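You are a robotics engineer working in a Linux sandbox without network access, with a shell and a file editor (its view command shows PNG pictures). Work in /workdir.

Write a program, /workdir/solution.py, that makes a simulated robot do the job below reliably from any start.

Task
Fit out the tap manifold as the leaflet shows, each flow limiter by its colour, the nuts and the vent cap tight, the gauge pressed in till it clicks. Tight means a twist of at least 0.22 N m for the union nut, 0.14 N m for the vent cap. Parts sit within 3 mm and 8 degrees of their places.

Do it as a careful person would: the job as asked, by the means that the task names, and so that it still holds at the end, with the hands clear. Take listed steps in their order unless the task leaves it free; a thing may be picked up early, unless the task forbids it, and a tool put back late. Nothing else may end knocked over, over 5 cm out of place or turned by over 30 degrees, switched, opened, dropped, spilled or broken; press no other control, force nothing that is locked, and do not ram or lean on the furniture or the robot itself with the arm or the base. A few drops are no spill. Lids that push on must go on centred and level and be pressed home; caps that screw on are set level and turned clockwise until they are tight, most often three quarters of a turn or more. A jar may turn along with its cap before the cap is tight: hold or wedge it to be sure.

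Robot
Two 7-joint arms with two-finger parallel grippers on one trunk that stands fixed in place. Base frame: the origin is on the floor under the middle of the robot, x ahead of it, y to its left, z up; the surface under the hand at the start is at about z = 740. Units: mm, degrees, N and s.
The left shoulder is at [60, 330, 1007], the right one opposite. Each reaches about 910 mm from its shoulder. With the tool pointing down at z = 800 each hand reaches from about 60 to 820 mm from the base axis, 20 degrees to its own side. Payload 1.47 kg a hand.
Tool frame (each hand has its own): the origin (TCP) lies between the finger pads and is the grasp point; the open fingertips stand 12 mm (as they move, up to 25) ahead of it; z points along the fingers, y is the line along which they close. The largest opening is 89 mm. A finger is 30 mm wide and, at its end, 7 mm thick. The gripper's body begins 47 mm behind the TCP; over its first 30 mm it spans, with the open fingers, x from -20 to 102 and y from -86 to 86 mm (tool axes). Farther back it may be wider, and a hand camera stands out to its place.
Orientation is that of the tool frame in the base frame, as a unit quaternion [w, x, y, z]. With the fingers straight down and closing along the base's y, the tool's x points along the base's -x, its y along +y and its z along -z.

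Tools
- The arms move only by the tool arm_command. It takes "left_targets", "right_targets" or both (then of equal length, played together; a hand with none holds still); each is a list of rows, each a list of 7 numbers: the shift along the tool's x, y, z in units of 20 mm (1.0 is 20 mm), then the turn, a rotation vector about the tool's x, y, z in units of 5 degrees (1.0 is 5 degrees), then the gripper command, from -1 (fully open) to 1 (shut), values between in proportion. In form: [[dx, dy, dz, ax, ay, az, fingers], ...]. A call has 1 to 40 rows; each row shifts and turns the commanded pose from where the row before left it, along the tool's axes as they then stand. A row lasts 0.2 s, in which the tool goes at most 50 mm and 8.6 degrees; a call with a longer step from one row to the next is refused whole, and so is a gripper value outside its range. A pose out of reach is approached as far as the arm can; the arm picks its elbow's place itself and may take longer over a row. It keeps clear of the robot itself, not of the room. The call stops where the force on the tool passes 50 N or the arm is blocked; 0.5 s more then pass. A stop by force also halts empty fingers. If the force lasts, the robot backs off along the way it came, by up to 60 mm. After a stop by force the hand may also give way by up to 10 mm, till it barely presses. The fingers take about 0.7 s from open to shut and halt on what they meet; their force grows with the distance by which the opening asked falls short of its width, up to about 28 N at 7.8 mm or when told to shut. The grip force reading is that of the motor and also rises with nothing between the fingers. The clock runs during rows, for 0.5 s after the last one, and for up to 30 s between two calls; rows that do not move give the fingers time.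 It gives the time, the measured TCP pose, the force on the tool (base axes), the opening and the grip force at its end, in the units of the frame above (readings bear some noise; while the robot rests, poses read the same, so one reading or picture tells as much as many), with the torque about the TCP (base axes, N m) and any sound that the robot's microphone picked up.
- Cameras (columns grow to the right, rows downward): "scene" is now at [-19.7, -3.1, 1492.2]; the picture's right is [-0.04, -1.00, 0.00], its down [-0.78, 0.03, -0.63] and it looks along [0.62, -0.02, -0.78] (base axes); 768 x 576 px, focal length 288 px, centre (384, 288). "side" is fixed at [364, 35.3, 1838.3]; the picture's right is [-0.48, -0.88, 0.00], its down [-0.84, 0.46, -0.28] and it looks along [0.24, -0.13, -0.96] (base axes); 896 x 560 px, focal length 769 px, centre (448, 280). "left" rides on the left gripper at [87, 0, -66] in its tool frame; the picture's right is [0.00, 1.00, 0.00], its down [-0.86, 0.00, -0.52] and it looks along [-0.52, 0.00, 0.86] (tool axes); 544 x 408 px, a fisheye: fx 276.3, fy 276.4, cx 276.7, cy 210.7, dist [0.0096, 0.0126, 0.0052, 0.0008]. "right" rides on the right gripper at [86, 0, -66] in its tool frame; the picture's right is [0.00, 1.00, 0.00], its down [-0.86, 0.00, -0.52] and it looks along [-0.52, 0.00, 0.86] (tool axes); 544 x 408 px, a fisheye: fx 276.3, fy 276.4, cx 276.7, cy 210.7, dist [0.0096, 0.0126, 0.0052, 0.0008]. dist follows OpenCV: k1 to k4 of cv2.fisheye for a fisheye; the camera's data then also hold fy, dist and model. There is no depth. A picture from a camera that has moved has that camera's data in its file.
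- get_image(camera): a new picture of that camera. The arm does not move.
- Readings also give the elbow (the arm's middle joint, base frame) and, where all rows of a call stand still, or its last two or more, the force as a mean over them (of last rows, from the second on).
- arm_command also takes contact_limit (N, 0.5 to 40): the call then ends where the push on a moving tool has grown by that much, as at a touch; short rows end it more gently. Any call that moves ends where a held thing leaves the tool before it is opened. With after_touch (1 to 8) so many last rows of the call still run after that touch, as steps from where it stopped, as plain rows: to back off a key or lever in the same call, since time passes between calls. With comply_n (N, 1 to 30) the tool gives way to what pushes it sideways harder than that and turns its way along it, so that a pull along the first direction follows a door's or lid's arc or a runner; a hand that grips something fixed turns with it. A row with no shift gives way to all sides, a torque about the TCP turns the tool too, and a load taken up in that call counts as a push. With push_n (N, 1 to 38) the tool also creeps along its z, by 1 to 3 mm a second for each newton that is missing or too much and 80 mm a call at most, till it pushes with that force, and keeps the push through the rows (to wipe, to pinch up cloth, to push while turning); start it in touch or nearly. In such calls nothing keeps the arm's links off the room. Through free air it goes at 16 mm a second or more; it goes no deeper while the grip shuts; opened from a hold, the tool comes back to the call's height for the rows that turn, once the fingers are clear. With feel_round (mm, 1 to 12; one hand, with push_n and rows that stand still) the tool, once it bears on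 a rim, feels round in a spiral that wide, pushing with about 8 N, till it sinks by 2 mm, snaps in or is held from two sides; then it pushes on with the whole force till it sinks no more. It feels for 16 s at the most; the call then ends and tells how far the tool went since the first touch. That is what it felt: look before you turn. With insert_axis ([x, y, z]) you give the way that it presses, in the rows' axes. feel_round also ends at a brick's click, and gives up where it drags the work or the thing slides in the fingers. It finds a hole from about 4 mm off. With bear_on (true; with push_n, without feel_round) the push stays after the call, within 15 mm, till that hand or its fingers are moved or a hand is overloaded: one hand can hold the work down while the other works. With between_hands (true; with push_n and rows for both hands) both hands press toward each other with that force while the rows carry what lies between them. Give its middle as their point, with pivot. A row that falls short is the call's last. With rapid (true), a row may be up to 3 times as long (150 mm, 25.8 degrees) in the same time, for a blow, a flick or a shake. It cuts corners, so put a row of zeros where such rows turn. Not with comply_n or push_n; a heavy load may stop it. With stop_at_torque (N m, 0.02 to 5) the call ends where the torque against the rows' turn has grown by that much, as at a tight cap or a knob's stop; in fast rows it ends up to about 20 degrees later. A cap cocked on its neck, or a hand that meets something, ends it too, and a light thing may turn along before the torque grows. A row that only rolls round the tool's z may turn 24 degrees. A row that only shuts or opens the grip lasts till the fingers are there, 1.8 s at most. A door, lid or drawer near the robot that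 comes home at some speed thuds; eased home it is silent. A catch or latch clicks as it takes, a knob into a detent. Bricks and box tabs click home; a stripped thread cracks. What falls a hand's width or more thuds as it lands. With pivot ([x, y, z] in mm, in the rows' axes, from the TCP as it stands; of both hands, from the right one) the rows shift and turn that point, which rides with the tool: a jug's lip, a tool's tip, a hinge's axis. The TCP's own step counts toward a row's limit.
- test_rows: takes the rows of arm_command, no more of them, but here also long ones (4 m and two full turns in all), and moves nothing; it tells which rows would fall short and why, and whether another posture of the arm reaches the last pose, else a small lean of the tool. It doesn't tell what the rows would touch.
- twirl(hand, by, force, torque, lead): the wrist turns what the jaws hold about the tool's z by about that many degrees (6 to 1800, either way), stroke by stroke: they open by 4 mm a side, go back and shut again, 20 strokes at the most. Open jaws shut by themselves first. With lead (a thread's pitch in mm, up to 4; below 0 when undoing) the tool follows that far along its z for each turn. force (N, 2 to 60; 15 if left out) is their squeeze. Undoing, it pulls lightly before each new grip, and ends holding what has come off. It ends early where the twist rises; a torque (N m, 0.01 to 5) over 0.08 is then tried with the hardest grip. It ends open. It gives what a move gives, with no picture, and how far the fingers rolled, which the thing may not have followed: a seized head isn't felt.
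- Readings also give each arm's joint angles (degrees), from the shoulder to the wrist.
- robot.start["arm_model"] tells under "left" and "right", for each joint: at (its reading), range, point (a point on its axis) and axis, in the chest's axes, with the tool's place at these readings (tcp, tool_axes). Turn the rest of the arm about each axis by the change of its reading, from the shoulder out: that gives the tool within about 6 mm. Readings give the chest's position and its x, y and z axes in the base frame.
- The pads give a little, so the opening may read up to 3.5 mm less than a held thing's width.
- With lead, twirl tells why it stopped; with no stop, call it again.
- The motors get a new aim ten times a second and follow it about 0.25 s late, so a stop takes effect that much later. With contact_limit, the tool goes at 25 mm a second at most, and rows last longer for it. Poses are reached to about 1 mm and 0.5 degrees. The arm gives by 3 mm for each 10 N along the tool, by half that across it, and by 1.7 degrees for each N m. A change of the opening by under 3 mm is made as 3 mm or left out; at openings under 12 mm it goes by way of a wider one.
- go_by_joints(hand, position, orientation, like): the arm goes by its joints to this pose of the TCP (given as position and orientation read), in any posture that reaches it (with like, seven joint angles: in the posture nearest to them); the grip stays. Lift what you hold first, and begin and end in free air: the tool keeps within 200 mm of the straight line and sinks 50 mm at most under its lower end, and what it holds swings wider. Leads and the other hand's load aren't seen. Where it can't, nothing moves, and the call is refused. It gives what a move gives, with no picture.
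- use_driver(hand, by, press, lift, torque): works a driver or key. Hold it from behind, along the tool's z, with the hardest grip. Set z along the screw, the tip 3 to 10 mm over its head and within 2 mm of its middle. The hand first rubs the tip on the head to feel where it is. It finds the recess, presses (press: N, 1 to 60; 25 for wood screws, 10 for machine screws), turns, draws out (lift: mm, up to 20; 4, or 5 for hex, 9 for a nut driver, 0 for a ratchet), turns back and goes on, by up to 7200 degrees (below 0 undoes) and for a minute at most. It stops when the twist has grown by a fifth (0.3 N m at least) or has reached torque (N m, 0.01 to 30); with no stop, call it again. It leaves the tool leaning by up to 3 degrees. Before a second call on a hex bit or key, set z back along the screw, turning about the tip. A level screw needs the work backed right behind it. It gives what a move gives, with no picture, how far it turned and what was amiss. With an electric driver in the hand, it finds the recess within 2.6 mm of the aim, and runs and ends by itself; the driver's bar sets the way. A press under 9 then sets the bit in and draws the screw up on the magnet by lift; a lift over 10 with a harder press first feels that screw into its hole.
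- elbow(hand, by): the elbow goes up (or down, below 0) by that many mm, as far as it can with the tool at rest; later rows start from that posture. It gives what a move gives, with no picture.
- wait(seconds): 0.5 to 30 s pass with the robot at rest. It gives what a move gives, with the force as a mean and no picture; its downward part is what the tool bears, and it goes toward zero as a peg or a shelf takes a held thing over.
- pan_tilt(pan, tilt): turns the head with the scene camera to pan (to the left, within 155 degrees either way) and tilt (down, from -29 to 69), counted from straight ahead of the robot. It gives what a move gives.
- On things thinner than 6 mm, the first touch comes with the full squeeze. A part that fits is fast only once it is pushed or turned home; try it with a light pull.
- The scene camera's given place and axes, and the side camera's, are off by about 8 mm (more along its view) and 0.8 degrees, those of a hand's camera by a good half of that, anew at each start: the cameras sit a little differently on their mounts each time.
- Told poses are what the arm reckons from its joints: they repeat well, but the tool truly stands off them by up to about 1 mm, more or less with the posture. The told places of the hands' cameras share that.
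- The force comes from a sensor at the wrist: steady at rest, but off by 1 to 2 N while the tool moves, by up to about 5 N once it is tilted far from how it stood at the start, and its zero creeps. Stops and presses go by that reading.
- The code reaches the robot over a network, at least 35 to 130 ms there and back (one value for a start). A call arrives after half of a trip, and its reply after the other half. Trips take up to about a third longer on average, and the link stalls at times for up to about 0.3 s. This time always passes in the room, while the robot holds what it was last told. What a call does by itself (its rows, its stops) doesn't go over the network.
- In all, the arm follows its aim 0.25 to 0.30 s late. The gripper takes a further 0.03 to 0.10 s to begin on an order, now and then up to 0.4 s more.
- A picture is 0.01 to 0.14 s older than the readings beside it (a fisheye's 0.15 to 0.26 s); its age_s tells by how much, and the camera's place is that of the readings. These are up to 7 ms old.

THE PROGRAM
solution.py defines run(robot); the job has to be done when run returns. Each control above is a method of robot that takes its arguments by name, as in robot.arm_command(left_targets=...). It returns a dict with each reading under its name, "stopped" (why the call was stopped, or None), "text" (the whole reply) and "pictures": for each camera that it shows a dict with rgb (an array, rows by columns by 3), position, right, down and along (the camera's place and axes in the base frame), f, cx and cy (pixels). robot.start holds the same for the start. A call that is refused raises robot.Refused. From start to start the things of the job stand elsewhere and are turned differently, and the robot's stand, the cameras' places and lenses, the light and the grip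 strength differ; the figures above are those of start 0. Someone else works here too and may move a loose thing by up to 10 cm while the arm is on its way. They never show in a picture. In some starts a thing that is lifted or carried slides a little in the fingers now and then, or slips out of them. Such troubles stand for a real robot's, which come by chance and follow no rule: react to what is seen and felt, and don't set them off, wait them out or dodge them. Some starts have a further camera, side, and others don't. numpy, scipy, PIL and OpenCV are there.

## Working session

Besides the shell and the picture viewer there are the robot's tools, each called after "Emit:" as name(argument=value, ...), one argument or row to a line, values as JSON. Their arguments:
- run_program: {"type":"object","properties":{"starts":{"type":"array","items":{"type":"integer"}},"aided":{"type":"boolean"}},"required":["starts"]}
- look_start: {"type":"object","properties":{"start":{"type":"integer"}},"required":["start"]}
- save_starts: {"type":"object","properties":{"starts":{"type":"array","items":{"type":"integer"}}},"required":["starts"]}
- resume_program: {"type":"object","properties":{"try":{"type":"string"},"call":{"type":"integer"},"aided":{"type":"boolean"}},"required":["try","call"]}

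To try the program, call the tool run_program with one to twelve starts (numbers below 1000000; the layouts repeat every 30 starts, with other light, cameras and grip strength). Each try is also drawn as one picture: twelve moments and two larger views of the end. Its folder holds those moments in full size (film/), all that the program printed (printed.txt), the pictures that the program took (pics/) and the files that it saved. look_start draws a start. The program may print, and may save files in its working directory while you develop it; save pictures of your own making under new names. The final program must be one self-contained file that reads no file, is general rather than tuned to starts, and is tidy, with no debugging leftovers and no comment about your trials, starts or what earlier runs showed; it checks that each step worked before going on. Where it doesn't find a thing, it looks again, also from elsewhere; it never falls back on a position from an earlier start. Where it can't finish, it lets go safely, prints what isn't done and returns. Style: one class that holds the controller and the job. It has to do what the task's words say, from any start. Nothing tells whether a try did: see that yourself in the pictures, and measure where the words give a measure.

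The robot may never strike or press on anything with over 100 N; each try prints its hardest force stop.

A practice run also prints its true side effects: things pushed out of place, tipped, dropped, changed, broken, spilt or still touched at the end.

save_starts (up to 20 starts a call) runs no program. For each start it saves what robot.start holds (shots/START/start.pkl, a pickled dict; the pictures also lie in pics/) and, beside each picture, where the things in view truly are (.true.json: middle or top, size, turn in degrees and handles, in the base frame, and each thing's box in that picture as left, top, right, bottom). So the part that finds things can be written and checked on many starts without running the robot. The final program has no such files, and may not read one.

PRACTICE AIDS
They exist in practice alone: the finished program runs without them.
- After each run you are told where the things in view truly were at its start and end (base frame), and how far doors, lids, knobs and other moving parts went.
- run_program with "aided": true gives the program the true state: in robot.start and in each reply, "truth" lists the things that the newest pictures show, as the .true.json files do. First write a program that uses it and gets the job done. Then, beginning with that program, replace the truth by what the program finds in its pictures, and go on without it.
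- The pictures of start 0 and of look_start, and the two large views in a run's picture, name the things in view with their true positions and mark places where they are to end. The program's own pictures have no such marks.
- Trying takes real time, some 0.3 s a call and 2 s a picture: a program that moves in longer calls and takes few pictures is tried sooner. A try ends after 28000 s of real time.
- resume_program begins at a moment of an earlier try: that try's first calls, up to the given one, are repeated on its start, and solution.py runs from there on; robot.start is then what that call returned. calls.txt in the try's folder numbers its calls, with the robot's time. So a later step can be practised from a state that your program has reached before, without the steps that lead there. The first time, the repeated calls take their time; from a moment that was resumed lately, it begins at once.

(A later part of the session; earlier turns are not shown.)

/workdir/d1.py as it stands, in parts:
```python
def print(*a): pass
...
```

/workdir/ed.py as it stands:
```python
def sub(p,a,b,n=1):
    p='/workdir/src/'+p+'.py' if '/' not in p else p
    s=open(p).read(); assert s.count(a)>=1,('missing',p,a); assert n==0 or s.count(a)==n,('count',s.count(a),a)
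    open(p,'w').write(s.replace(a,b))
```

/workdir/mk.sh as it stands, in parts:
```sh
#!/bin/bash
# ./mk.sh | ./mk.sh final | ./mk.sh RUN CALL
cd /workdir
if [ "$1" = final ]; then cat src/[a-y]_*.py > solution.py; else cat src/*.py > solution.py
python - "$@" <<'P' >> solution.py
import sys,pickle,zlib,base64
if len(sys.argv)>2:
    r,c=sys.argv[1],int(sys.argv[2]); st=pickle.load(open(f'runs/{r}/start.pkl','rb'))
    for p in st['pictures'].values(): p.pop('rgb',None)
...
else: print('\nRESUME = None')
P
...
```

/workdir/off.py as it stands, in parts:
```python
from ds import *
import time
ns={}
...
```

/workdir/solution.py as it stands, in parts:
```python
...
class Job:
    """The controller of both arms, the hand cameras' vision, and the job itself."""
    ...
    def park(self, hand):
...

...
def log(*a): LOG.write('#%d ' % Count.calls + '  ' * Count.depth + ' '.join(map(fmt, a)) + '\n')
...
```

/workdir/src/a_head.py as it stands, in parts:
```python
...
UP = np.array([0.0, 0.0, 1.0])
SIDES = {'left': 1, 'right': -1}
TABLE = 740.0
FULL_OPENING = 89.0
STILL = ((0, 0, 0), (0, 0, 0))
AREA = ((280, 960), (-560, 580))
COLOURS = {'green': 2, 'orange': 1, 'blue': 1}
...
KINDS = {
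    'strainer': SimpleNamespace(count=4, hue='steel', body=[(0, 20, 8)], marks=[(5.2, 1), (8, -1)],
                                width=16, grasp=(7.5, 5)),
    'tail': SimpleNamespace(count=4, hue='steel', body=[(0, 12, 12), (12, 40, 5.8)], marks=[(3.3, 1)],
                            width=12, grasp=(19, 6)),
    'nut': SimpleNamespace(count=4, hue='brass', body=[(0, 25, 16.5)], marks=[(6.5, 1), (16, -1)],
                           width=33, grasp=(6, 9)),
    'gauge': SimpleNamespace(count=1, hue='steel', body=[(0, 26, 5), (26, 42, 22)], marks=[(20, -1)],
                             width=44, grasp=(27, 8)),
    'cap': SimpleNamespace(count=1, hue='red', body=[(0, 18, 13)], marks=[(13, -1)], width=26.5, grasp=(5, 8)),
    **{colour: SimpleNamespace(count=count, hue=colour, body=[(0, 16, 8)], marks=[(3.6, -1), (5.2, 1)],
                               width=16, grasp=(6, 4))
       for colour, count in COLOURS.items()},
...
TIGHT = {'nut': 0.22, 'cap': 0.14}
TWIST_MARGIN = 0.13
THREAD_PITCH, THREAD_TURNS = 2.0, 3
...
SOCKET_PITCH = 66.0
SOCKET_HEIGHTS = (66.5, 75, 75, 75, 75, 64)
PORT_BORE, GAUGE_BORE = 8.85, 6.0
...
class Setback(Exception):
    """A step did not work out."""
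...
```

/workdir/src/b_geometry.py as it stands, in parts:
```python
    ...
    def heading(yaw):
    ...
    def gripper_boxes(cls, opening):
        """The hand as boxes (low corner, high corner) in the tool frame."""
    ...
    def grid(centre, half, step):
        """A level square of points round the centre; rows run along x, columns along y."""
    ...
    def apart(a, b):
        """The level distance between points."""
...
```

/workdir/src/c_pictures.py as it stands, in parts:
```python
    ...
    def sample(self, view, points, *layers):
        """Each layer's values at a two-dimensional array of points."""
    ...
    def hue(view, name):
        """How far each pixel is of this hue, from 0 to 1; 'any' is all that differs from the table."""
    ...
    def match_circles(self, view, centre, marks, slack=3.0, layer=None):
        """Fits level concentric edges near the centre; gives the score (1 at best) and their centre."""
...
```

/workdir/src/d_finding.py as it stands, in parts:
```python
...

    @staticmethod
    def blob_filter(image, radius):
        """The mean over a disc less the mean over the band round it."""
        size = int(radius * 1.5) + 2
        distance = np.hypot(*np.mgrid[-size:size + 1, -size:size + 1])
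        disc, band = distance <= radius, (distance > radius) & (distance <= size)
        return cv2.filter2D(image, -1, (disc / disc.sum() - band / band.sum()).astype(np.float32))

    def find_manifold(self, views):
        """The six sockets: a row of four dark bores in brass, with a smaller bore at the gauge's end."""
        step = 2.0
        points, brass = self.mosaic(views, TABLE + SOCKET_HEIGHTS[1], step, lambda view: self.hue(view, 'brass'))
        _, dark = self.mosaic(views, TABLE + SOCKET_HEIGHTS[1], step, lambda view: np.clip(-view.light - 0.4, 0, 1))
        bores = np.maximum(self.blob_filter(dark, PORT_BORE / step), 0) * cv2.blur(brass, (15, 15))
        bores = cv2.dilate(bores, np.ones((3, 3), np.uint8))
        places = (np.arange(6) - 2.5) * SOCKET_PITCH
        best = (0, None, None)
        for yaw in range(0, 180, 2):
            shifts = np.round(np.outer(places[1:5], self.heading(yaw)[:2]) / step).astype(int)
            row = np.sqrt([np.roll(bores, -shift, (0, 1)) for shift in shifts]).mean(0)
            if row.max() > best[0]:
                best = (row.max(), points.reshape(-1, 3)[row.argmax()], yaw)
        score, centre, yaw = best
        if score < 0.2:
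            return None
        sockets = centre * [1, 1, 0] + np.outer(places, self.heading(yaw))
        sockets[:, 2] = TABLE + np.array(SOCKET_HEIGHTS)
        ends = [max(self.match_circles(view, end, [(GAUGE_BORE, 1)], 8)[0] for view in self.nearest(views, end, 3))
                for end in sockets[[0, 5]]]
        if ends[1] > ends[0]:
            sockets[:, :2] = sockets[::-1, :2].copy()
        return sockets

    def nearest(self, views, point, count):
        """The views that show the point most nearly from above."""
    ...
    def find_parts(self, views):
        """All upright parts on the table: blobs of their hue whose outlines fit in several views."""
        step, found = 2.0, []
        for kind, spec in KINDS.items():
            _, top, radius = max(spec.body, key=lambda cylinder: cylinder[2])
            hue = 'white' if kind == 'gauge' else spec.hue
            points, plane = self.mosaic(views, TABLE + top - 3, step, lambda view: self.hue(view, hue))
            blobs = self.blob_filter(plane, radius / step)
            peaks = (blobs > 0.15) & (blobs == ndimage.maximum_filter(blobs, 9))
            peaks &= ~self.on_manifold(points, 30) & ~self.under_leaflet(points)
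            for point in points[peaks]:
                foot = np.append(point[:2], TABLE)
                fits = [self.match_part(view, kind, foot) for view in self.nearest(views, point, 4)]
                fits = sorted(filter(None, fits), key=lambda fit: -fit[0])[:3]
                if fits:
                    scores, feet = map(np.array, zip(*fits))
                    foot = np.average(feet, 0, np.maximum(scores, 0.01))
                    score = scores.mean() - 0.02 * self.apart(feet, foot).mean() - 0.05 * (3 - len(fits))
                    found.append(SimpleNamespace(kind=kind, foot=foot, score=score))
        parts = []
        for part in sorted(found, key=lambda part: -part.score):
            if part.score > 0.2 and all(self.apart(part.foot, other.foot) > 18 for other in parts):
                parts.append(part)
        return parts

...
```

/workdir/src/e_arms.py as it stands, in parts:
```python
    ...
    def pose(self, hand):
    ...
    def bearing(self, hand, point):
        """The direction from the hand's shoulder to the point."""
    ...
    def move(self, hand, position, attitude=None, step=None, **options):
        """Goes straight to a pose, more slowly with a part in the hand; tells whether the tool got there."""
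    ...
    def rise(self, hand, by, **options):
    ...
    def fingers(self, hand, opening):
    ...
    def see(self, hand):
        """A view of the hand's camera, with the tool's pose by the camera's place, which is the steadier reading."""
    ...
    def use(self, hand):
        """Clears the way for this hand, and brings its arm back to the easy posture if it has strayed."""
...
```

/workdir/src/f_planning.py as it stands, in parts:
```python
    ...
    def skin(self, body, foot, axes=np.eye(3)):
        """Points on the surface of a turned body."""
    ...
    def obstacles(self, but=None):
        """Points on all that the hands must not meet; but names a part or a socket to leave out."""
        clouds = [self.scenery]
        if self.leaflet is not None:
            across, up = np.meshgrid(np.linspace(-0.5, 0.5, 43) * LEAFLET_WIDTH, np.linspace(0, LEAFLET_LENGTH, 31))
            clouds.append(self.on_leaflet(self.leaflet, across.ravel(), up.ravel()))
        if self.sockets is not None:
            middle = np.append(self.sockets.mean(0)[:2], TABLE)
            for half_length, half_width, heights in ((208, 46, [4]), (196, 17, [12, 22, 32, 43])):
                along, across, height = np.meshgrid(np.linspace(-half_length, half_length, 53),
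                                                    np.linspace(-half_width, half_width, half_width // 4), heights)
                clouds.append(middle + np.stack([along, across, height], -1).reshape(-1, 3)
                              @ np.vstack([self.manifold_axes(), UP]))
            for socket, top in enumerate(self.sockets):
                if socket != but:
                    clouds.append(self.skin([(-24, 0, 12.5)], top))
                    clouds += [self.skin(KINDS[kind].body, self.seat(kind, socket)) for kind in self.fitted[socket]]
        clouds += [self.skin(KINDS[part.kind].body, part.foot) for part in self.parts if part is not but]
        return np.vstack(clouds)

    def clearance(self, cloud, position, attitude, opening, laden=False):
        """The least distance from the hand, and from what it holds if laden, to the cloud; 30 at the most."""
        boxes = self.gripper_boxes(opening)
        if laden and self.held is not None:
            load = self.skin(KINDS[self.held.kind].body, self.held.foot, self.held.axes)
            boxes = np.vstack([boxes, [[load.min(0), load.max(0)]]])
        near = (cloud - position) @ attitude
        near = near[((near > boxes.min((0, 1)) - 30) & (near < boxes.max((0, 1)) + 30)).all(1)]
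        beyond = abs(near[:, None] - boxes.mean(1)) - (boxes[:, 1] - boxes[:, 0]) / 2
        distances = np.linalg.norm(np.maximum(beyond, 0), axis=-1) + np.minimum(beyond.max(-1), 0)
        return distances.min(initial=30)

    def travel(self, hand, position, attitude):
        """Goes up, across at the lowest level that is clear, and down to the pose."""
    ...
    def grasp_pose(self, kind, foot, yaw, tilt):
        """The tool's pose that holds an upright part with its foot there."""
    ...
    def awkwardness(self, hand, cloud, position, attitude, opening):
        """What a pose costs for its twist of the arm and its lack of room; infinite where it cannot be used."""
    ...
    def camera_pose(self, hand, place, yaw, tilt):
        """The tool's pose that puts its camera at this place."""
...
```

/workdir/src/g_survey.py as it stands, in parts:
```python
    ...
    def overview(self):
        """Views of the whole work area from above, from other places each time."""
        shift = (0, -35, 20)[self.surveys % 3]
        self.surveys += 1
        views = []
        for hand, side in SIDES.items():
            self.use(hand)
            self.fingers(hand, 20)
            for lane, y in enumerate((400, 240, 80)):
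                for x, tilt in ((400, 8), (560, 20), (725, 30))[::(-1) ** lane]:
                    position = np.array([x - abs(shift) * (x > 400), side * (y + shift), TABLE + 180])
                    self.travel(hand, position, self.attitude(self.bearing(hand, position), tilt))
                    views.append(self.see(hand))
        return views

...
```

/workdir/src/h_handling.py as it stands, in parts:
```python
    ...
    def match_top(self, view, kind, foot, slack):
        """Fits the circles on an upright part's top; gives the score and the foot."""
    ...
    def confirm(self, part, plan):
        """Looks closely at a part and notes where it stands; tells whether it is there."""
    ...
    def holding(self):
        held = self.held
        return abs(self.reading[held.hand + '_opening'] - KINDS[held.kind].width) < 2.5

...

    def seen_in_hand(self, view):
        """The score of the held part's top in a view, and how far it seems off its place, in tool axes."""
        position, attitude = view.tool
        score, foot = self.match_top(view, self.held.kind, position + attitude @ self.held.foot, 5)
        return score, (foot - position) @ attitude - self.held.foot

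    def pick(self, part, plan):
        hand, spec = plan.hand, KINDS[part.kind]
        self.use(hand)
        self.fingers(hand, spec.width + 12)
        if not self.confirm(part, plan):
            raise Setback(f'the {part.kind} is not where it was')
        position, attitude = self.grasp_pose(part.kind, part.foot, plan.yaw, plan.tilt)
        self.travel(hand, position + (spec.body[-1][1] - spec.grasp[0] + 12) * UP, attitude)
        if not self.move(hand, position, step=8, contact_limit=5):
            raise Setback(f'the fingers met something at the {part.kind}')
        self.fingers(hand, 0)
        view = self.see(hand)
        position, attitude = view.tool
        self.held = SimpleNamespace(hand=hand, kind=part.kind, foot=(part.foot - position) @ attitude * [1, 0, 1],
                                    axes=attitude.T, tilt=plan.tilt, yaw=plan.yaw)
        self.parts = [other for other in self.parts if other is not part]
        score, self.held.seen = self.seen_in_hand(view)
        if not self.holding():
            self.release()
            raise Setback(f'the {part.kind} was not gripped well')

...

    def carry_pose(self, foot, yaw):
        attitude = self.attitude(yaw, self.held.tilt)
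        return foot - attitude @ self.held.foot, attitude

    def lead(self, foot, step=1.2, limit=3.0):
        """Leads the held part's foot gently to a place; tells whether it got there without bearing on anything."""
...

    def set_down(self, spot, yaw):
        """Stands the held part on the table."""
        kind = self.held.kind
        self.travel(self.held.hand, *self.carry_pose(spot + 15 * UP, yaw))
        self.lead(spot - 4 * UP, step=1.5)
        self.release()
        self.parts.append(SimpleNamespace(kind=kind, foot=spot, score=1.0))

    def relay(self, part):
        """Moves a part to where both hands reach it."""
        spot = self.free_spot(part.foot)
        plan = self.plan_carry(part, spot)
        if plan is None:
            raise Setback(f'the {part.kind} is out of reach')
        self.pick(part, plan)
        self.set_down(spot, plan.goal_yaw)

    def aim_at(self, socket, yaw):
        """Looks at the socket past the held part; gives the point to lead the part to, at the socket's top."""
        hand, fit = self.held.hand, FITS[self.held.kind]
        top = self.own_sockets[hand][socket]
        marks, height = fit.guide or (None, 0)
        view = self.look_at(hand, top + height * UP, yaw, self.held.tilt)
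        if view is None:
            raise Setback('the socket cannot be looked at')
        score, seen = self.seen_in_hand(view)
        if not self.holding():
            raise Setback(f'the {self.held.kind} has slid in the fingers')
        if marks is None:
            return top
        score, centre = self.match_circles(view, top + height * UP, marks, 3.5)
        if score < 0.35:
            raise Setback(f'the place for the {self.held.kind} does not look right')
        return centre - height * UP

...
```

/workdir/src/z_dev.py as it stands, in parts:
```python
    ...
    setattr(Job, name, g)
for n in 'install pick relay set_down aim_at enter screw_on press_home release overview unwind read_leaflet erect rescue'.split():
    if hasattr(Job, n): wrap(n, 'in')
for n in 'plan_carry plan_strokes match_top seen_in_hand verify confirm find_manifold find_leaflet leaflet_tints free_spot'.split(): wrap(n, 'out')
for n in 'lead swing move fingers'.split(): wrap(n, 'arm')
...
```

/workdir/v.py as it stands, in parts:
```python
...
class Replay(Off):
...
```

View /workdir/tmp/s.png

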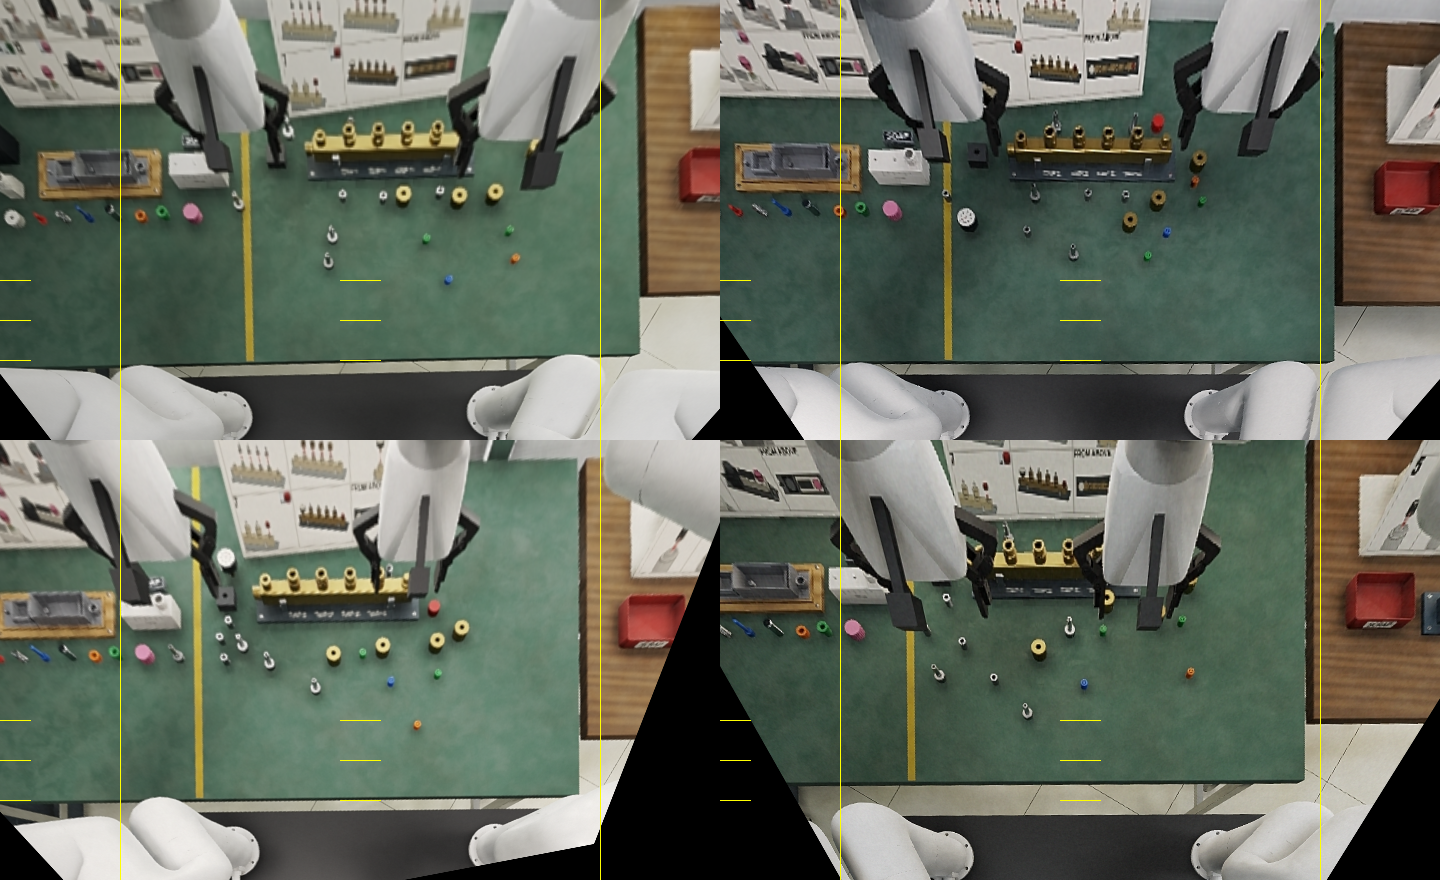

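```bash
cd /workdir; cp -r src src_020; cat > p1.py <<'E'
from ed import sub
sub('a_head',"AREA = ((280, 960), (-560, 580))","AREA = ((250, 960), (-560, 580))")
sub('b_geometry','''    @staticmethod
    def fingertip(opening):''','''    @staticmethod
    def frame(axis):
        """Axes whose z is this axis, with a level y."""
        side = np.cross(UP, axis) + [0, 1e-9, 0]
        side /= np.linalg.norm(side)
        return np.stack([np.cross(side, axis), side, axis], 1)

    @staticmethod
    def height(kind):
        return KINDS[kind].body[-1][1]

    @staticmethod
    def widest(kind):
        return max(KINDS[kind].body, key=lambda cylinder: cylinder[2])

    @staticmethod
    def foot_height(kind, axis):
        """How high a part's foot is over its lowest point when its axis points that way."""
        return max(radius * np.hypot(*axis[:2]) - end * axis[2] for *ends, radius in KINDS[kind].body for end in ends)

    @classmethod
    def resting(cls, kind, place, axis):
        """The foot of a part that rests on the table with its middle over the place."""
        return np.append((place - axis * cls.height(kind) / 2)[:2], TABLE + cls.foot_height(kind, axis))

    @classmethod
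    def middle(cls, part):
        return part.foot + part.axis * cls.height(part.kind) / 2

    @staticmethod
    def fingertip(opening):''')
sub('d_finding','''        sockets = centre * [1, 1, 0] + np.outer(places, self.heading(yaw))
        sockets[:, 2] = TABLE + np.array(SOCKET_HEIGHTS)
        ends = [max(self.match_circles(view, end, [(GAUGE_BORE, 1)], 8)[0] for view in self.nearest(views, end, 3))
                for end in sockets[[0, 5]]]
        if ends[1] > ends[0]:
            sockets[:, :2] = sockets[::-1, :2].copy()
        return sockets
''','''        heights = np.outer(TABLE + np.array(SOCKET_HEIGHTS), UP)
        rows = [centre * [1, 1, 0] + np.outer(way * places + shift * SOCKET_PITCH, self.heading(yaw)) + heights
                for way in (1, -1) for shift in (-1, 0, 1)]
        return max(rows, key=lambda sockets: self.match_sockets(views, sockets))

    def match_sockets(self, views, sockets):
        """How well the views show the gauge's bore, the four ports' bores and the vent's brass at these places."""
        total = 0
        for socket, bore in zip(sockets, (GAUGE_BORE, *[PORT_BORE] * 4, None)):
            scores = [self.match_circles(view, socket, [(bore, 1)], 8)[0] if bore else
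                      self.sample(view, self.grid(socket, 10, 2), self.hue(view, 'brass'))[0].mean()
                      for view in self.nearest(views, socket, 3)]
            total += np.median(scores or [0])
        return total
''')
sub('d_finding',"found.append(SimpleNamespace(kind=kind, foot=foot, score=score))","found.append(SimpleNamespace(kind=kind, foot=foot, axis=UP, score=score))")
sub('d_finding',"_, top, radius = max(spec.body, key=lambda cylinder: cylinder[2])","_, top, radius = self.widest(kind)")
sub('f_planning',"self.skin(KINDS[part.kind].body, part.foot) for part in self.parts if part is not but]",
 "self.skin(KINDS[part.kind].body, part.foot, self.frame(part.axis))\n                   for part in self.parts if part is not but]")
sub('f_planning','''        boxes = self.gripper_boxes(opening)
''','''        boxes = self.gripper_boxes(opening)
        over_table = position[2] - TABLE + (boxes[4:] * (UP @ attitude)).min(1).sum(1).min()
''')
sub('f_planning',"distances.min(initial=30)","distances.min(initial=min(30, over_table))")
sub('g_survey',"for x, tilt in ((400, 8), (560, 20), (725, 30))[::(-1) ** lane]:","for x, tilt in ((290, 0), (420, 10), (570, 20), (725, 30))[::(-1) ** lane]:")
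sub('g_survey',"x - abs(shift) * (x > 400)","x - abs(shift) * (x > 300)")
sub('h_handling','''    def seen_in_hand(self, view):
        """The score of the held part's top in a view, and how far it seems off its place, in tool axes."""
        position, attitude = view.tool
        score, foot = self.match_top(view, self.held.kind, position + attitude @ self.held.foot, 5)
        return score, (foot - position) @ attitude - self.held.foot

''','')
sub('h_handling',"        score, seen = self.seen_in_hand(view)\n","")
sub('h_handling',"- KINDS[held.kind].width) < 2.5","- held.width) < 2.5")
s=open('src/h_handling.py').read()
a=s.index("    def pick(self"); b=s.index("    def carry_pose")
s=s[:a]+'''    def grip(self, hand, part, position, attitude, width):
        """Comes down on the part with open fingers and closes them on it."""
        corner = position[2] + self.fingertip(width) * attitude[2, 2] - 15 * abs(attitude[2, 0])
        depth = self.skin(KINDS[part.kind].body, part.foot, self.frame(part.axis))[:, 2].max() - corner
        self.travel(hand, position + (depth + 12) * UP, attitude)
        if not self.move(hand, position, step=8, contact_limit=5) and self.pose(hand)[0][2] > position[2] + 4:
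            raise Setback(f'the fingers met something at the {part.kind}')
        self.fingers(hand, 0)
        position, attitude = self.see(hand).tool
        foot, axes = (part.foot - position) @ attitude, attitude.T @ self.frame(part.axis)
        foot[1] = -axes[1, 2] * self.height(part.kind) / 2
        self.held = SimpleNamespace(hand=hand, kind=part.kind, foot=foot, axes=axes, width=width)
        self.parts = [other for other in self.parts if other is not part]
        if not self.holding():
            self.release()
            raise Setback(f'the {part.kind} was not gripped well')

    def pick(self, part, plan):
        hand, width = plan.hand, KINDS[part.kind].width
        self.use(hand)
        self.fingers(hand, width + 12)
        if not self.confirm(part, plan):
            raise Setback(f'the {part.kind} is not where it was')
        self.grip(hand, part, *self.grasp_pose(part.kind, part.foot, plan.yaw, plan.tilt), width)
        self.held.tilt = plan.tilt

    def release(self):
        """Opens the fingers and lifts them clear of the part."""
        held, self.held = self.held, None
        self.fingers(held.hand, held.width + 10)
        self.rise(held.hand, self.height(held.kind) + 5, step=15)

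'''+s[b:]
a=s.index("    def set_down(self"); b=s.index("    def relay")
s=s[:a]+'''    def set_down(self, spot, yaw):
        """Puts the held part on the table with its middle over the spot."""
        held = self.held
        axis = self.attitude(yaw, held.tilt) @ held.axes[:, 2]
        foot = self.resting(held.kind, spot, axis)
        self.travel(held.hand, *self.carry_pose(foot + 15 * UP, yaw))
        self.lead(foot - 3 * UP, step=1.5)
        self.release()
        axis = UP if axis[2] > 0.9 else axis
        self.parts.append(SimpleNamespace(kind=held.kind, foot=self.resting(held.kind, spot, axis), axis=axis, score=1.0))

'''+s[b:]
open('src/h_handling.py','w').write(s.rstrip()+'\n\n')
open('src/ha_righting.py','w').write('''    # ---------------------------------------------------------------- righting a toppled part

    def turning_hold(self, kind, axis, width, attitudes):
        """Where a part's foot best lies in the tool frame, with the fingers off the table in all attitudes.

        The axis is given in tool axes. Gives how deeply the pads cover the part, and the foot."""
        bottom, top, radius = self.widest(kind)
        tip = self.fingertip(width)
        x, z = np.meshgrid(np.arange(-25, 25.1, 0.5), np.arange(tip - 25, tip + 5, 0.5))
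        middles = np.stack([x, 0 * x, z], -1).reshape(-1, 3)
        feet = middles - axis * (bottom + top) / 2
        line = feet[:, None] + np.linspace(bottom, top, 9)[:, None] * axis
        cover = np.clip(np.minimum(15 - abs(line[..., 0]), tip - line[..., 2]), 0, 6).mean(1)
        cover -= 0.01 * np.linalg.norm(middles - [0, 0, tip - 8], axis=1)
        for attitude in attitudes:
            up = UP @ attitude
            gap = tip * up[2] - 15 * abs(up[0]) - feet @ up + self.foot_height(kind, attitude @ axis)
            cover -= 10 * np.maximum(2 - gap, 0)
        return cover.max(), feet[cover.argmax()]

    def ways_to_turn(self, part, goal):
        """Grasps of the part, each with the tilt of the tool that then brings its axis to the goal's elevation."""
        spec = KINDS[part.kind]
        azimuth = np.degrees(np.arctan2(part.axis[1], part.axis[0]))
        for off, tilt in itertools.product(range(0, 360, 30 if abs(part.axis[2]) > 0.9 else 90), TURNING_TILTS):
            yaw = azimuth + off
            attitude = self.attitude(yaw, tilt)
            axis = part.axis @ attitude
            endwise = abs(axis[1]) > 0.5
            if endwise and (goal is not None or len(spec.body) > 1):
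                continue
            lean = np.degrees(np.arctan2(part.axis[2], part.axis @ self.heading(yaw)))
            wanted = tilt if goal is None else tilt + (goal - lean + 180) % 360 - 180
            end = np.clip(wanted, TURNING_TILTS[0], TURNING_TILTS[-1])
            if abs(wanted - end) <= spec.settles:
                width = self.height(part.kind) if endwise else max(spec.width, 2 * self.widest(part.kind)[2] - 1)
                cover, foot = self.turning_hold(part.kind, axis, width, (attitude, self.attitude(yaw, end)))
                if cover > 1.5:
                    yield SimpleNamespace(position=part.foot - attitude @ foot, attitude=attitude, foot=foot, axis=axis,
                                          width=width, tilt=end, cost=6 - cover + ((wanted - end) / 12) ** 2)

    def free_spots(self, cloud):
        """Bare places on the table before the manifold, the roomiest first."""
        spots = self.grid((460, 0, TABLE), 270, 30).reshape(-1, 3)
        spots = spots[abs(spots[:, 0] - 460) < 130]
        cloud = cloud[cloud[:, 0] < 700]
        room = np.array([self.apart(cloud, spot).min(initial=75) for spot in spots])
        return spots[np.argsort(0.02 * self.apart(spots, (480, 0, 0)) - room)][:max(8, (room > 45).sum())]

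    def plan_landing(self, hand, kind, way, cloud):
        """The cheapest spot and yaw to set a part down that is held this way, as (cost, spot, yaw)."""
        best = (np.inf, None, None)
        for (rank, spot), off in itertools.product(enumerate(self.free_spots(cloud)), (0, 15, -15)):
            cost = rank / 25 + abs(off) / 30
            if cost < best[0]:
                yaw = self.bearing(hand, spot) + off
                attitude = self.attitude(yaw, way.tilt)
                position = self.resting(kind, spot, attitude @ way.axis) - attitude @ way.foot
                cost += self.awkwardness(hand, cloud, position, attitude, way.width + 10)
                best = min(best, (cost, spot, yaw), key=lambda choice: choice[0])
        return best

    def plan_turn(self, part, goals):
        """The cheapest hand, grasp and landing for one of the goals, which map elevations of the axis to costs."""
        cloud, options = self.obstacles(but=part), []
        for goal, cost in goals.items():
            for way, hand in itertools.product(self.ways_to_turn(part, goal), SIDES):
                here = self.awkwardness(hand, cloud, way.position, way.attitude, way.width + 10)
                options.append((cost + way.cost + here, hand, way))
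        best = SimpleNamespace(cost=np.inf)
        for cost, hand, way in sorted(options, key=lambda option: option[0])[:6]:
            if cost < best.cost:
                there, spot, yaw = self.plan_landing(hand, part.kind, way, cloud)
                if cost + there < best.cost:
                    best = SimpleNamespace(cost=cost + there, hand=hand, way=way, spot=spot, yaw=yaw)
        if best.cost == np.inf:
            raise Setback(f'no hand gets at the toppled {part.kind}')
        return best

    def turn_over(self, part, goals):
        """Takes a part, tilts the hand, and sets the part down again in a free place."""
        plan = self.plan_turn(part, goals)
        hand, way = plan.hand, plan.way
        over = np.array([np.clip(part.foot[0], 400, 580), part.foot[1], TABLE + 130])
        midway = over, self.attitude(self.bearing(hand, over), 15)
        self.use(hand)
        self.fingers(hand, way.width + 10)
        self.travel(hand, *midway)
        self.grip(hand, part, way.position, way.attitude, way.width)
        self.held.tilt = way.tilt
        self.travel(hand, *midway)
        self.set_down(plan.spot, plan.yaw)
        self.travel(hand, *midway)

    def look_from(self, hands, point, direction, distance=140):
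        """A view of the point from that direction; None if no hand gets there."""
        cloud, options = self.obstacles(), []
        for (rank, hand), off, tilt in itertools.product(enumerate(hands), range(-80, 81, 40), range(0, 61, 15)):
            position, attitude = self.camera_pose(hand, point + distance * direction, self.bearing(hand, point) + off, tilt)
            aside = np.degrees(np.arccos(-direction @ attitude @ [-0.34, 0, 0.94]))
            if aside < 32 and self.clearance(cloud, position, attitude, FULL_OPENING) > 12:
                cost = self.awkwardness(hand, cloud, position, attitude, FULL_OPENING)
                options.append((cost + 3 * rank + (aside / 20) ** 2 + (off / 60) ** 2, hand, position, attitude))
        cost, hand, *pose = min(options, key=lambda option: option[0], default=(np.inf, None))
        if cost == np.inf:
            return None
        self.use(hand)
        self.fingers(hand, FULL_OPENING)
        self.travel(hand, *pose)
        return self.see(hand)

''')
sub('a_head',"TWIST_MARGIN = 0.13","TURNING_TILTS = (-22, -13, -4, 10, 25, 40, 72)\nTWIST_MARGIN = 0.13")
sub('a_head',"width=16, grasp=(7.5, 5))","width=16, grasp=(7.5, 5), lies=(0,), settles=20)")
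sub('a_head',"width=12, grasp=(19, 6))","width=12, grasp=(19, 6), lies=(-12.5,), settles=20)")
sub('a_head',"width=33, grasp=(6, 9))","width=33, grasp=(6, 9), lies=(0,), settles=20)")
sub('a_head',"width=44, grasp=(27, 8))","width=44, grasp=(27, 8), lies=(0, 33), settles=0)")
sub('a_head',"marks=[(13, -1)], width=26.5, grasp=(5, 8))","marks=[(13, -1)],\n                           width=26.5, grasp=(5, 8), lies=(0,), settles=20)")
sub('a_head',"width=16, grasp=(6, 4))","width=16, grasp=(6, 4), lies=(0,), settles=20)")
sub('z_dev',"read_leaflet erect rescue","read_leaflet turn_over grip examine")
sub('z_dev',"match_top seen_in_hand verify","plan_turn match_top verify")
E
python p1.py; ls src; cat x2.py; cat > t10.py <<'E'
from v import *
np.set_printoptions(suppress=True,precision=1,linewidth=200)
j=Replay('020_start2'); j.held=None
for p in j.parts: p.axis=UP
for k in ('strainer','green','tail','nut','cap','gauge'):
    p=[p for p in j.parts if p.kind==k][0]
    for e,goal in ((90,180+KINDS[k].lies[-1]*-1),*[(l,90) for l in KINDS[k].lies],(-90,KINDS[k].lies[-1]),(KINDS[k].lies[0],None)):
        ax=j.heading(30)*np.cos(np.radians(e))+UP*np.sin(np.radians(e))
        q=SimpleNamespace(kind=k,axis=ax,foot=j.resting(k,np.array([p.foot[0],p.foot[1],0]),ax))
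        old=j.parts; j.parts=[o for o in old if o is not p]+[q]; t=time.time()
        try:
            pl=j.plan_turn(q,{goal:0}); w=pl.way
            print(k,p.foot[:2],e,goal,'cost %.1f'%pl.cost,pl.hand,'tilt %.0f'%np.degrees(np.arcsin(w.attitude[2,0])),'->',w.tilt,'waycost %.1f'%w.cost,w.foot,w.width,pl.spot,round(pl.yaw),'%.1fs'%(time.time()-t))
        except Setback as ex: print(k,p.foot[:2],e,goal,ex)
        j.parts=old
E
python t10.py
```

```text
a_head.py
b_geometry.py
c_pictures.py
d_finding.py
e_arms.py
f_planning.py
g_survey.py
h_handling.py
ha_righting.py
i_fastening.py
j_job.py
z_dev.py

_i2 = Job.install
def i2(self, part, socket):
    try: return _i2(self, part, socket)
    except Setback as e:
        if 'not where' in str(e) and getattr(self, 'dropped', 0):
            log('DEAD', socket); self.dropped = 0
            self.fitted[socket] += [k for k in ([] if socket in (0, 5) else ['strainer', self.colours[socket - 1], 'tail', 'nut']) + [part.kind] if k not in self.fitted[socket]]
            self.use('left'); return
        if 'slipped' in str(e): self.dropped = 1
        raise
Job.install = i2Traceback (most recent call last):
  File "/workdir/t10.py", line 12, in <module>
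    pl=j.plan_turn(q,{goal:0}); w=pl.way
       ^^^^^^^^^^^
AttributeError: 'Replay' object has no attribute 'plan_turn'
```

```bash
cd /workdir/src; mv j_job.py k_job.py; mv i_fastening.py j_fastening.py; mv ha_righting.py i_righting.py; cd ..; python t10.py
```

```text
strainer [455.1 -11.3] 90 180 cost 3.8 left tilt -4 -> 72.0 waycost 3.6 [-7.8  0.  29. ] 16 [ 400. -120.  740.] -53 0.8s
strainer [455.1 -11.3] 0 90 cost 3.9 left tilt -4 -> 72.0 waycost 3.8 [-16.5   0.   21.2] 16 [ 400. -120.  740.] -53 0.2s
strainer [455.1 -11.3] -90 0 cost 3.8 left tilt -4 -> 72.0 waycost 3.6 [-9.2  0.   9. ] 16 [ 400. -120.  740.] -53 0.7s
strainer [455.1 -11.3] 0 None cost 0.6 left tilt -4 -> -4 waycost 0.6 [  8.  -10.   19.5] 20 [430. -90. 740.] -49 0.2s
green [ 516.6 -167.8] 90 180 cost 4.3 left tilt -4 -> 72.0 waycost 4.1 [-7.9 -0.  29. ] 16 [ 400. -120.  740.] -53 1.1s
green [ 516.6 -167.8] 0 90 cost 9.6 left tilt -4 -> 72.0 waycost 4.3 [-16.5   0.   21.5] 16 [ 400. -120.  740.] -53 0.3s
green [ 516.6 -167.8] -90 0 cost 4.3 left tilt -4 -> 72.0 waycost 4.1 [-9.1 -0.  13. ] 16 [ 400. -120.  740.] -53 1.1s
green [ 516.6 -167.8] 0 None cost 0.6 right tilt -4 -> -4 waycost 0.6 [ 8.  -8.  19.5] 16 [400. -90. 740.] 35 0.3s
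tail [597.3 -39.6] 90 192.5 no hand gets at the toppled tail
tail [597.3 -39.6] -12.5 90 no hand gets at the toppled tail
tail [597.3 -39.6] -90 -12.5 cost 0.3 left tilt -4 -> 72.0 waycost 0.1 [-6.9  0.   7. ] 23 [ 400. -120.  740.] -53 1.1s
tail [597.3 -39.6] -12.5 None cost 0.0 left tilt -4 -> -4 waycost 0.0 [ 5.8  0.  15.2] 23 [400. -90. 740.] -51 0.1s
nut [ 674.8 -435.7] 90 180 cost 3.0 right tilt -13 -> 72.0 waycost 2.3 [ 1.8  0.  29.7] 33 [490. 180. 740.] 50 1.4s
nut [ 674.8 -435.7] 0 90 cost 2.3 right tilt -13 -> 72.0 waycost 1.7 [-16.7   0.   21.3] 33 [490. 180. 740.] 50 0.2s
nut [ 674.8 -435.7] -90 0 cost 3.0 right tilt -13 -> 72.0 waycost 2.3 [-3.8  0.   5.3] 33 [490. 180. 740.] 50 1.6s
nut [ 674.8 -435.7] 0 None cost 0.0 right tilt -4 -> -4 waycost 0.0 [-0.  12.5 16.9] 25 [400. -90. 740.] 35 0.4s
cap [ 721.4 -241.8] 90 180 cost 4.2 right tilt -13 -> 72.0 waycost 3.4 [-1.5  0.  31.1] 26.5 [340. 150. 740.] 60 1.7s
cap [ 721.4 -241.8] 0 90 cost 3.6 right tilt -4 -> 72.0 waycost 2.9 [-16.    0.   18.5] 26.5 [490. 180. 740.] 50 0.2s
cap [ 721.4 -241.8] -90 0 cost 4.2 right tilt -13 -> 72.0 waycost 3.4 [-5.5  0.  13.6] 26.5 [340. 150. 740.] 60 1.8s
cap [ 721.4 -241.8] 0 None cost 0.0 right tilt -4 -> -4 waycost 0.0 [ 9.   0.  16.2] 26.5 [400. -90. 740.] 35 0.4s
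gauge [696.1 291.4] 90 147 cost 0.1 left tilt -4 -> 53.0 waycost 0.1 [ 2.4 -0.  43.4] 44 [400. -90. 740.] -51 0.7s
gauge [696.1 291.4] 0 90 no hand gets at the toppled gauge
gauge [696.1 291.4] 33 90 cost 7.4 left tilt -4 -> 53.0 waycost 0.0 [-27.2   0.   32.9] 44 [400. -90. 740.] -51 0.1s
gauge [696.1 291.4] -90 33 no hand gets at the toppled gauge
gauge [696.1 291.4] 0 None cost 2.9 left tilt 10 -> 10 waycost 0.0 [33.5  0.  21.3] 44 [400. -90. 740.] -51 0.2s
```

```bash
cd /workdir; cat > x3.py <<'E'

def views_of(self, part, label):
    mid = self.middle(part)
    az = np.degrees(np.arctan2(part.axis[1], part.axis[0])) if abs(part.axis[2]) < 0.9 else 0
    hands = sorted(SIDES, key=lambda h: h in self.parked)
    ns = []
    for a, e in ((0, 89), (az, 45), (az + 180, 45), (az + 90, 45))[:4 if abs(part.axis[2]) < 0.9 else 3]:
        v = self.look_from(hands, mid, self.heading(a) * np.cos(np.radians(e)) + UP * np.sin(np.radians(e)))
        if v:
            ns.append(v.n)
            T = [t for t in self.robot.truth if self.apart(t['centre'], mid) < 25]
            if T: true = min(T, key=lambda t: self.apart(t['centre'], mid))
    true = locals().get('true')
    log('DATA', label, part.kind, ns, mid, part.axis, str(true))
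    if true: part.foot[:2] += (true['centre'] - mid)[:2]
    return true
def experiment(self):
    for kind in EXP:
        part = min((p for p in self.parts if p.kind == kind), key=lambda p: self.apart(p.foot, (480, 0, 0)))
        try:
            for goal, e in ((180, 0), (-90, -90), (0, 0), (90, 90)):
                if kind == 'tail' and goal == 180: goal = 170
                if kind == 'tail' and goal in (-90, 0): continue
                self.turn_over(part, {goal: 0})
                part = self.parts[-1]
                if abs(e) == 90: part.axis = UP * np.sign(e)
                else:
                    el = np.radians(KINDS[kind].lies[0]); h = part.axis * [1, 1, 0]
                    part.axis = h / np.linalg.norm(h) * np.cos(el) + UP * np.sin(el)
                part.foot = self.resting(kind, self.middle(part), part.axis) if abs(e) != 90 else self.resting(kind, self.last_spot, part.axis)
                if goal != 0 or 1: views_of(self, part, e)
        except Setback as e:
            log('EXPFAIL', kind, e); self.held = None
            for h in SIDES: self.park(h)
_sd = Job.set_down
def sd(self, spot, yaw): self.last_spot = spot; return _sd(self, spot, yaw)
Job.set_down = sd
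Job.fit_out = experiment
Job.read_leaflet = lambda self: None
EXP = ['green', 'strainer', 'nut']
E
./mk.sh; cat x3.py >> solution.py
```

```text
1348 solution.py
```

Emit:
run_program(
  starts=[2,3],
  aided=true,
)

```text
start 2: the program ran to its end; ended at 295 s after 208 calls; force stops 1, the hardest at 50 N; side effects: none; picture: runs/021_start2/film.png
truly, at the start (base frame, mm): mesh strainer middle [572.0, 203.0, 750.0], turned -109.0 degrees; green flow limiter middle [515.0, -168.0, 748.0], turned 128.0 degrees; hose tail middle [550.0, 64.0, 760.0], turned -85.0 degrees; mesh strainer middle [407.0, 99.0, 750.0], turned 165.0 degrees; orange flow limiter middle [578.0, -341.0, 748.0], turned -147.0 degrees; hose tail middle [351.0, 303.0, 760.0], turned 50.0 degrees; mesh strainer middle [454.0, -11.0, 750.0], turned 5.0 degrees; blue flow limiter middle [512.0, -127.0, 748.0], turned -107.0 degrees; hose tail middle [749.0, 264.0, 760.0], turned 75.0 degrees; mesh strainer middle [416.0, 1.0, 750.0], turned -135.0 degrees; green flow limiter middle [653.0, -300.0, 748.0], turned 67.0 degrees; hose tail middle [597.0, -39.0, 760.0], turned -174.0 degrees; union nut middle [538.0, -52.0, 752.0], turned -89.0 degrees; union nut middle [593.0, -164.0, 752.0], turned -55.0 degrees; union nut middle [685.0, -356.0, 752.0], turned 160.0 degrees; union nut middle [674.0, -436.0, 752.0], turned -47.0 degrees
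truly, at the end (base frame, mm): mesh strainer middle [572.0, 203.0, 750.0], turned -109.0 degrees; green flow limiter middle [498.0, 487.0, 748.0], turned 54.0 degrees; hose tail middle [550.0, 64.0, 760.0], turned -85.0 degrees; mesh strainer middle [407.0, 99.0, 750.0], turned 165.0 degrees; orange flow limiter middle [578.0, -341.0, 748.0], turned -147.0 degrees; hose tail middle [351.0, 303.0, 760.0], turned 50.0 degrees; mesh strainer middle [380.0, -89.0, 748.0], turned 25.0 degrees; blue flow limiter middle [512.0, -127.0, 748.0], turned -107.0 degrees; hose tail middle [749.0, 264.0, 760.0], turned 75.0 degrees; mesh strainer middle [416.0, 1.0, 750.0], turned -135.0 degrees; green flow limiter middle [653.0, -300.0, 748.0], turned 67.0 degrees; hose tail middle [597.0, -39.0, 760.0], turned -174.0 degrees; union nut middle [323.0, 112.0, 752.0], turned -1.0 degrees; union nut middle [593.0, -164.0, 752.0], turned -55.0 degrees; union nut middle [685.0, -356.0, 752.0], turned 160.0 degrees; union nut middle [674.0, -436.0, 752.0], turned -47.0 degrees

start 3: the program ran to its end; ended at 290 s after 203 calls; force stops 1, the hardest at 50 N; side effects: none; picture: runs/021_start3/film.png
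truly, at the start (base frame, mm): mesh strainer middle [596.0, 316.0, 750.0], turned 48.0 degrees; green flow limiter middle [451.0, -175.0, 748.0], turned -18.0 degrees; hose tail middle [598.0, 102.0, 760.0], turned 151.0 degrees; mesh strainer middle [600.0, -29.0, 750.0], turned -47.0 degrees; orange flow limiter middle [635.0, -292.0, 748.0], turned -6.0 degrees; hose tail middle [455.0, 8.0, 760.0], turned 22.0 degrees; mesh strainer middle [510.0, 120.0, 750.0], turned -136.0 degrees; blue flow limiter middle [510.0, -223.0, 748.0], turned -13.0 degrees; hose tail middle [768.0, 48.0, 760.0], turned -74.0 degrees; mesh strainer middle [597.0, -120.0, 750.0], turned -157.0 degrees; green flow limiter middle [587.0, -310.0, 748.0], turned 94.0 degrees; hose tail middle [764.0, -141.0, 760.0], turned 76.0 degrees; union nut middle [531.0, -130.0, 752.0], turned -58.0 degrees; union nut middle [585.0, -199.0, 752.0], turned -111.0 degrees; union nut middle [681.0, -299.0, 752.0], turned -88.0 degrees; union nut middle [738.0, -444.0, 752.0], turned -105.0 degrees
truly, at the end (base frame, mm): mesh strainer middle [596.0, 316.0, 750.0], turned 48.0 degrees; green flow limiter middle [414.0, -75.0, 748.0], turned 93.0 degrees; hose tail middle [598.0, 102.0, 760.0], turned 151.0 degrees; mesh strainer middle [387.0, 74.0, 750.0], turned 74.0 degrees; orange flow limiter middle [635.0, -292.0, 748.0], turned -6.0 degrees; hose tail middle [455.0, 8.0, 760.0], turned 22.0 degrees; mesh strainer middle [510.0, 120.0, 750.0], turned -136.0 degrees; blue flow limiter middle [510.0, -223.0, 748.0], turned -13.0 degrees; hose tail middle [768.0, 48.0, 760.0], turned -74.0 degrees; mesh strainer middle [597.0, -120.0, 750.0], turned -157.0 degrees; green flow limiter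 middle [587.0, -310.0, 748.0], turned 94.0 degrees; hose tail middle [764.0, -141.0, 760.0], turned 76.0 degrees; union nut middle [215.0, -136.0, 757.0], turned 161.0 degrees; union nut middle [585.0, -199.0, 752.0], turned -111.0 degrees; union nut middle [681.0, -299.0, 752.0], turned -88.0 degrees; union nut middle [738.0, -444.0, 752.0], turned -105.0 degrees
```

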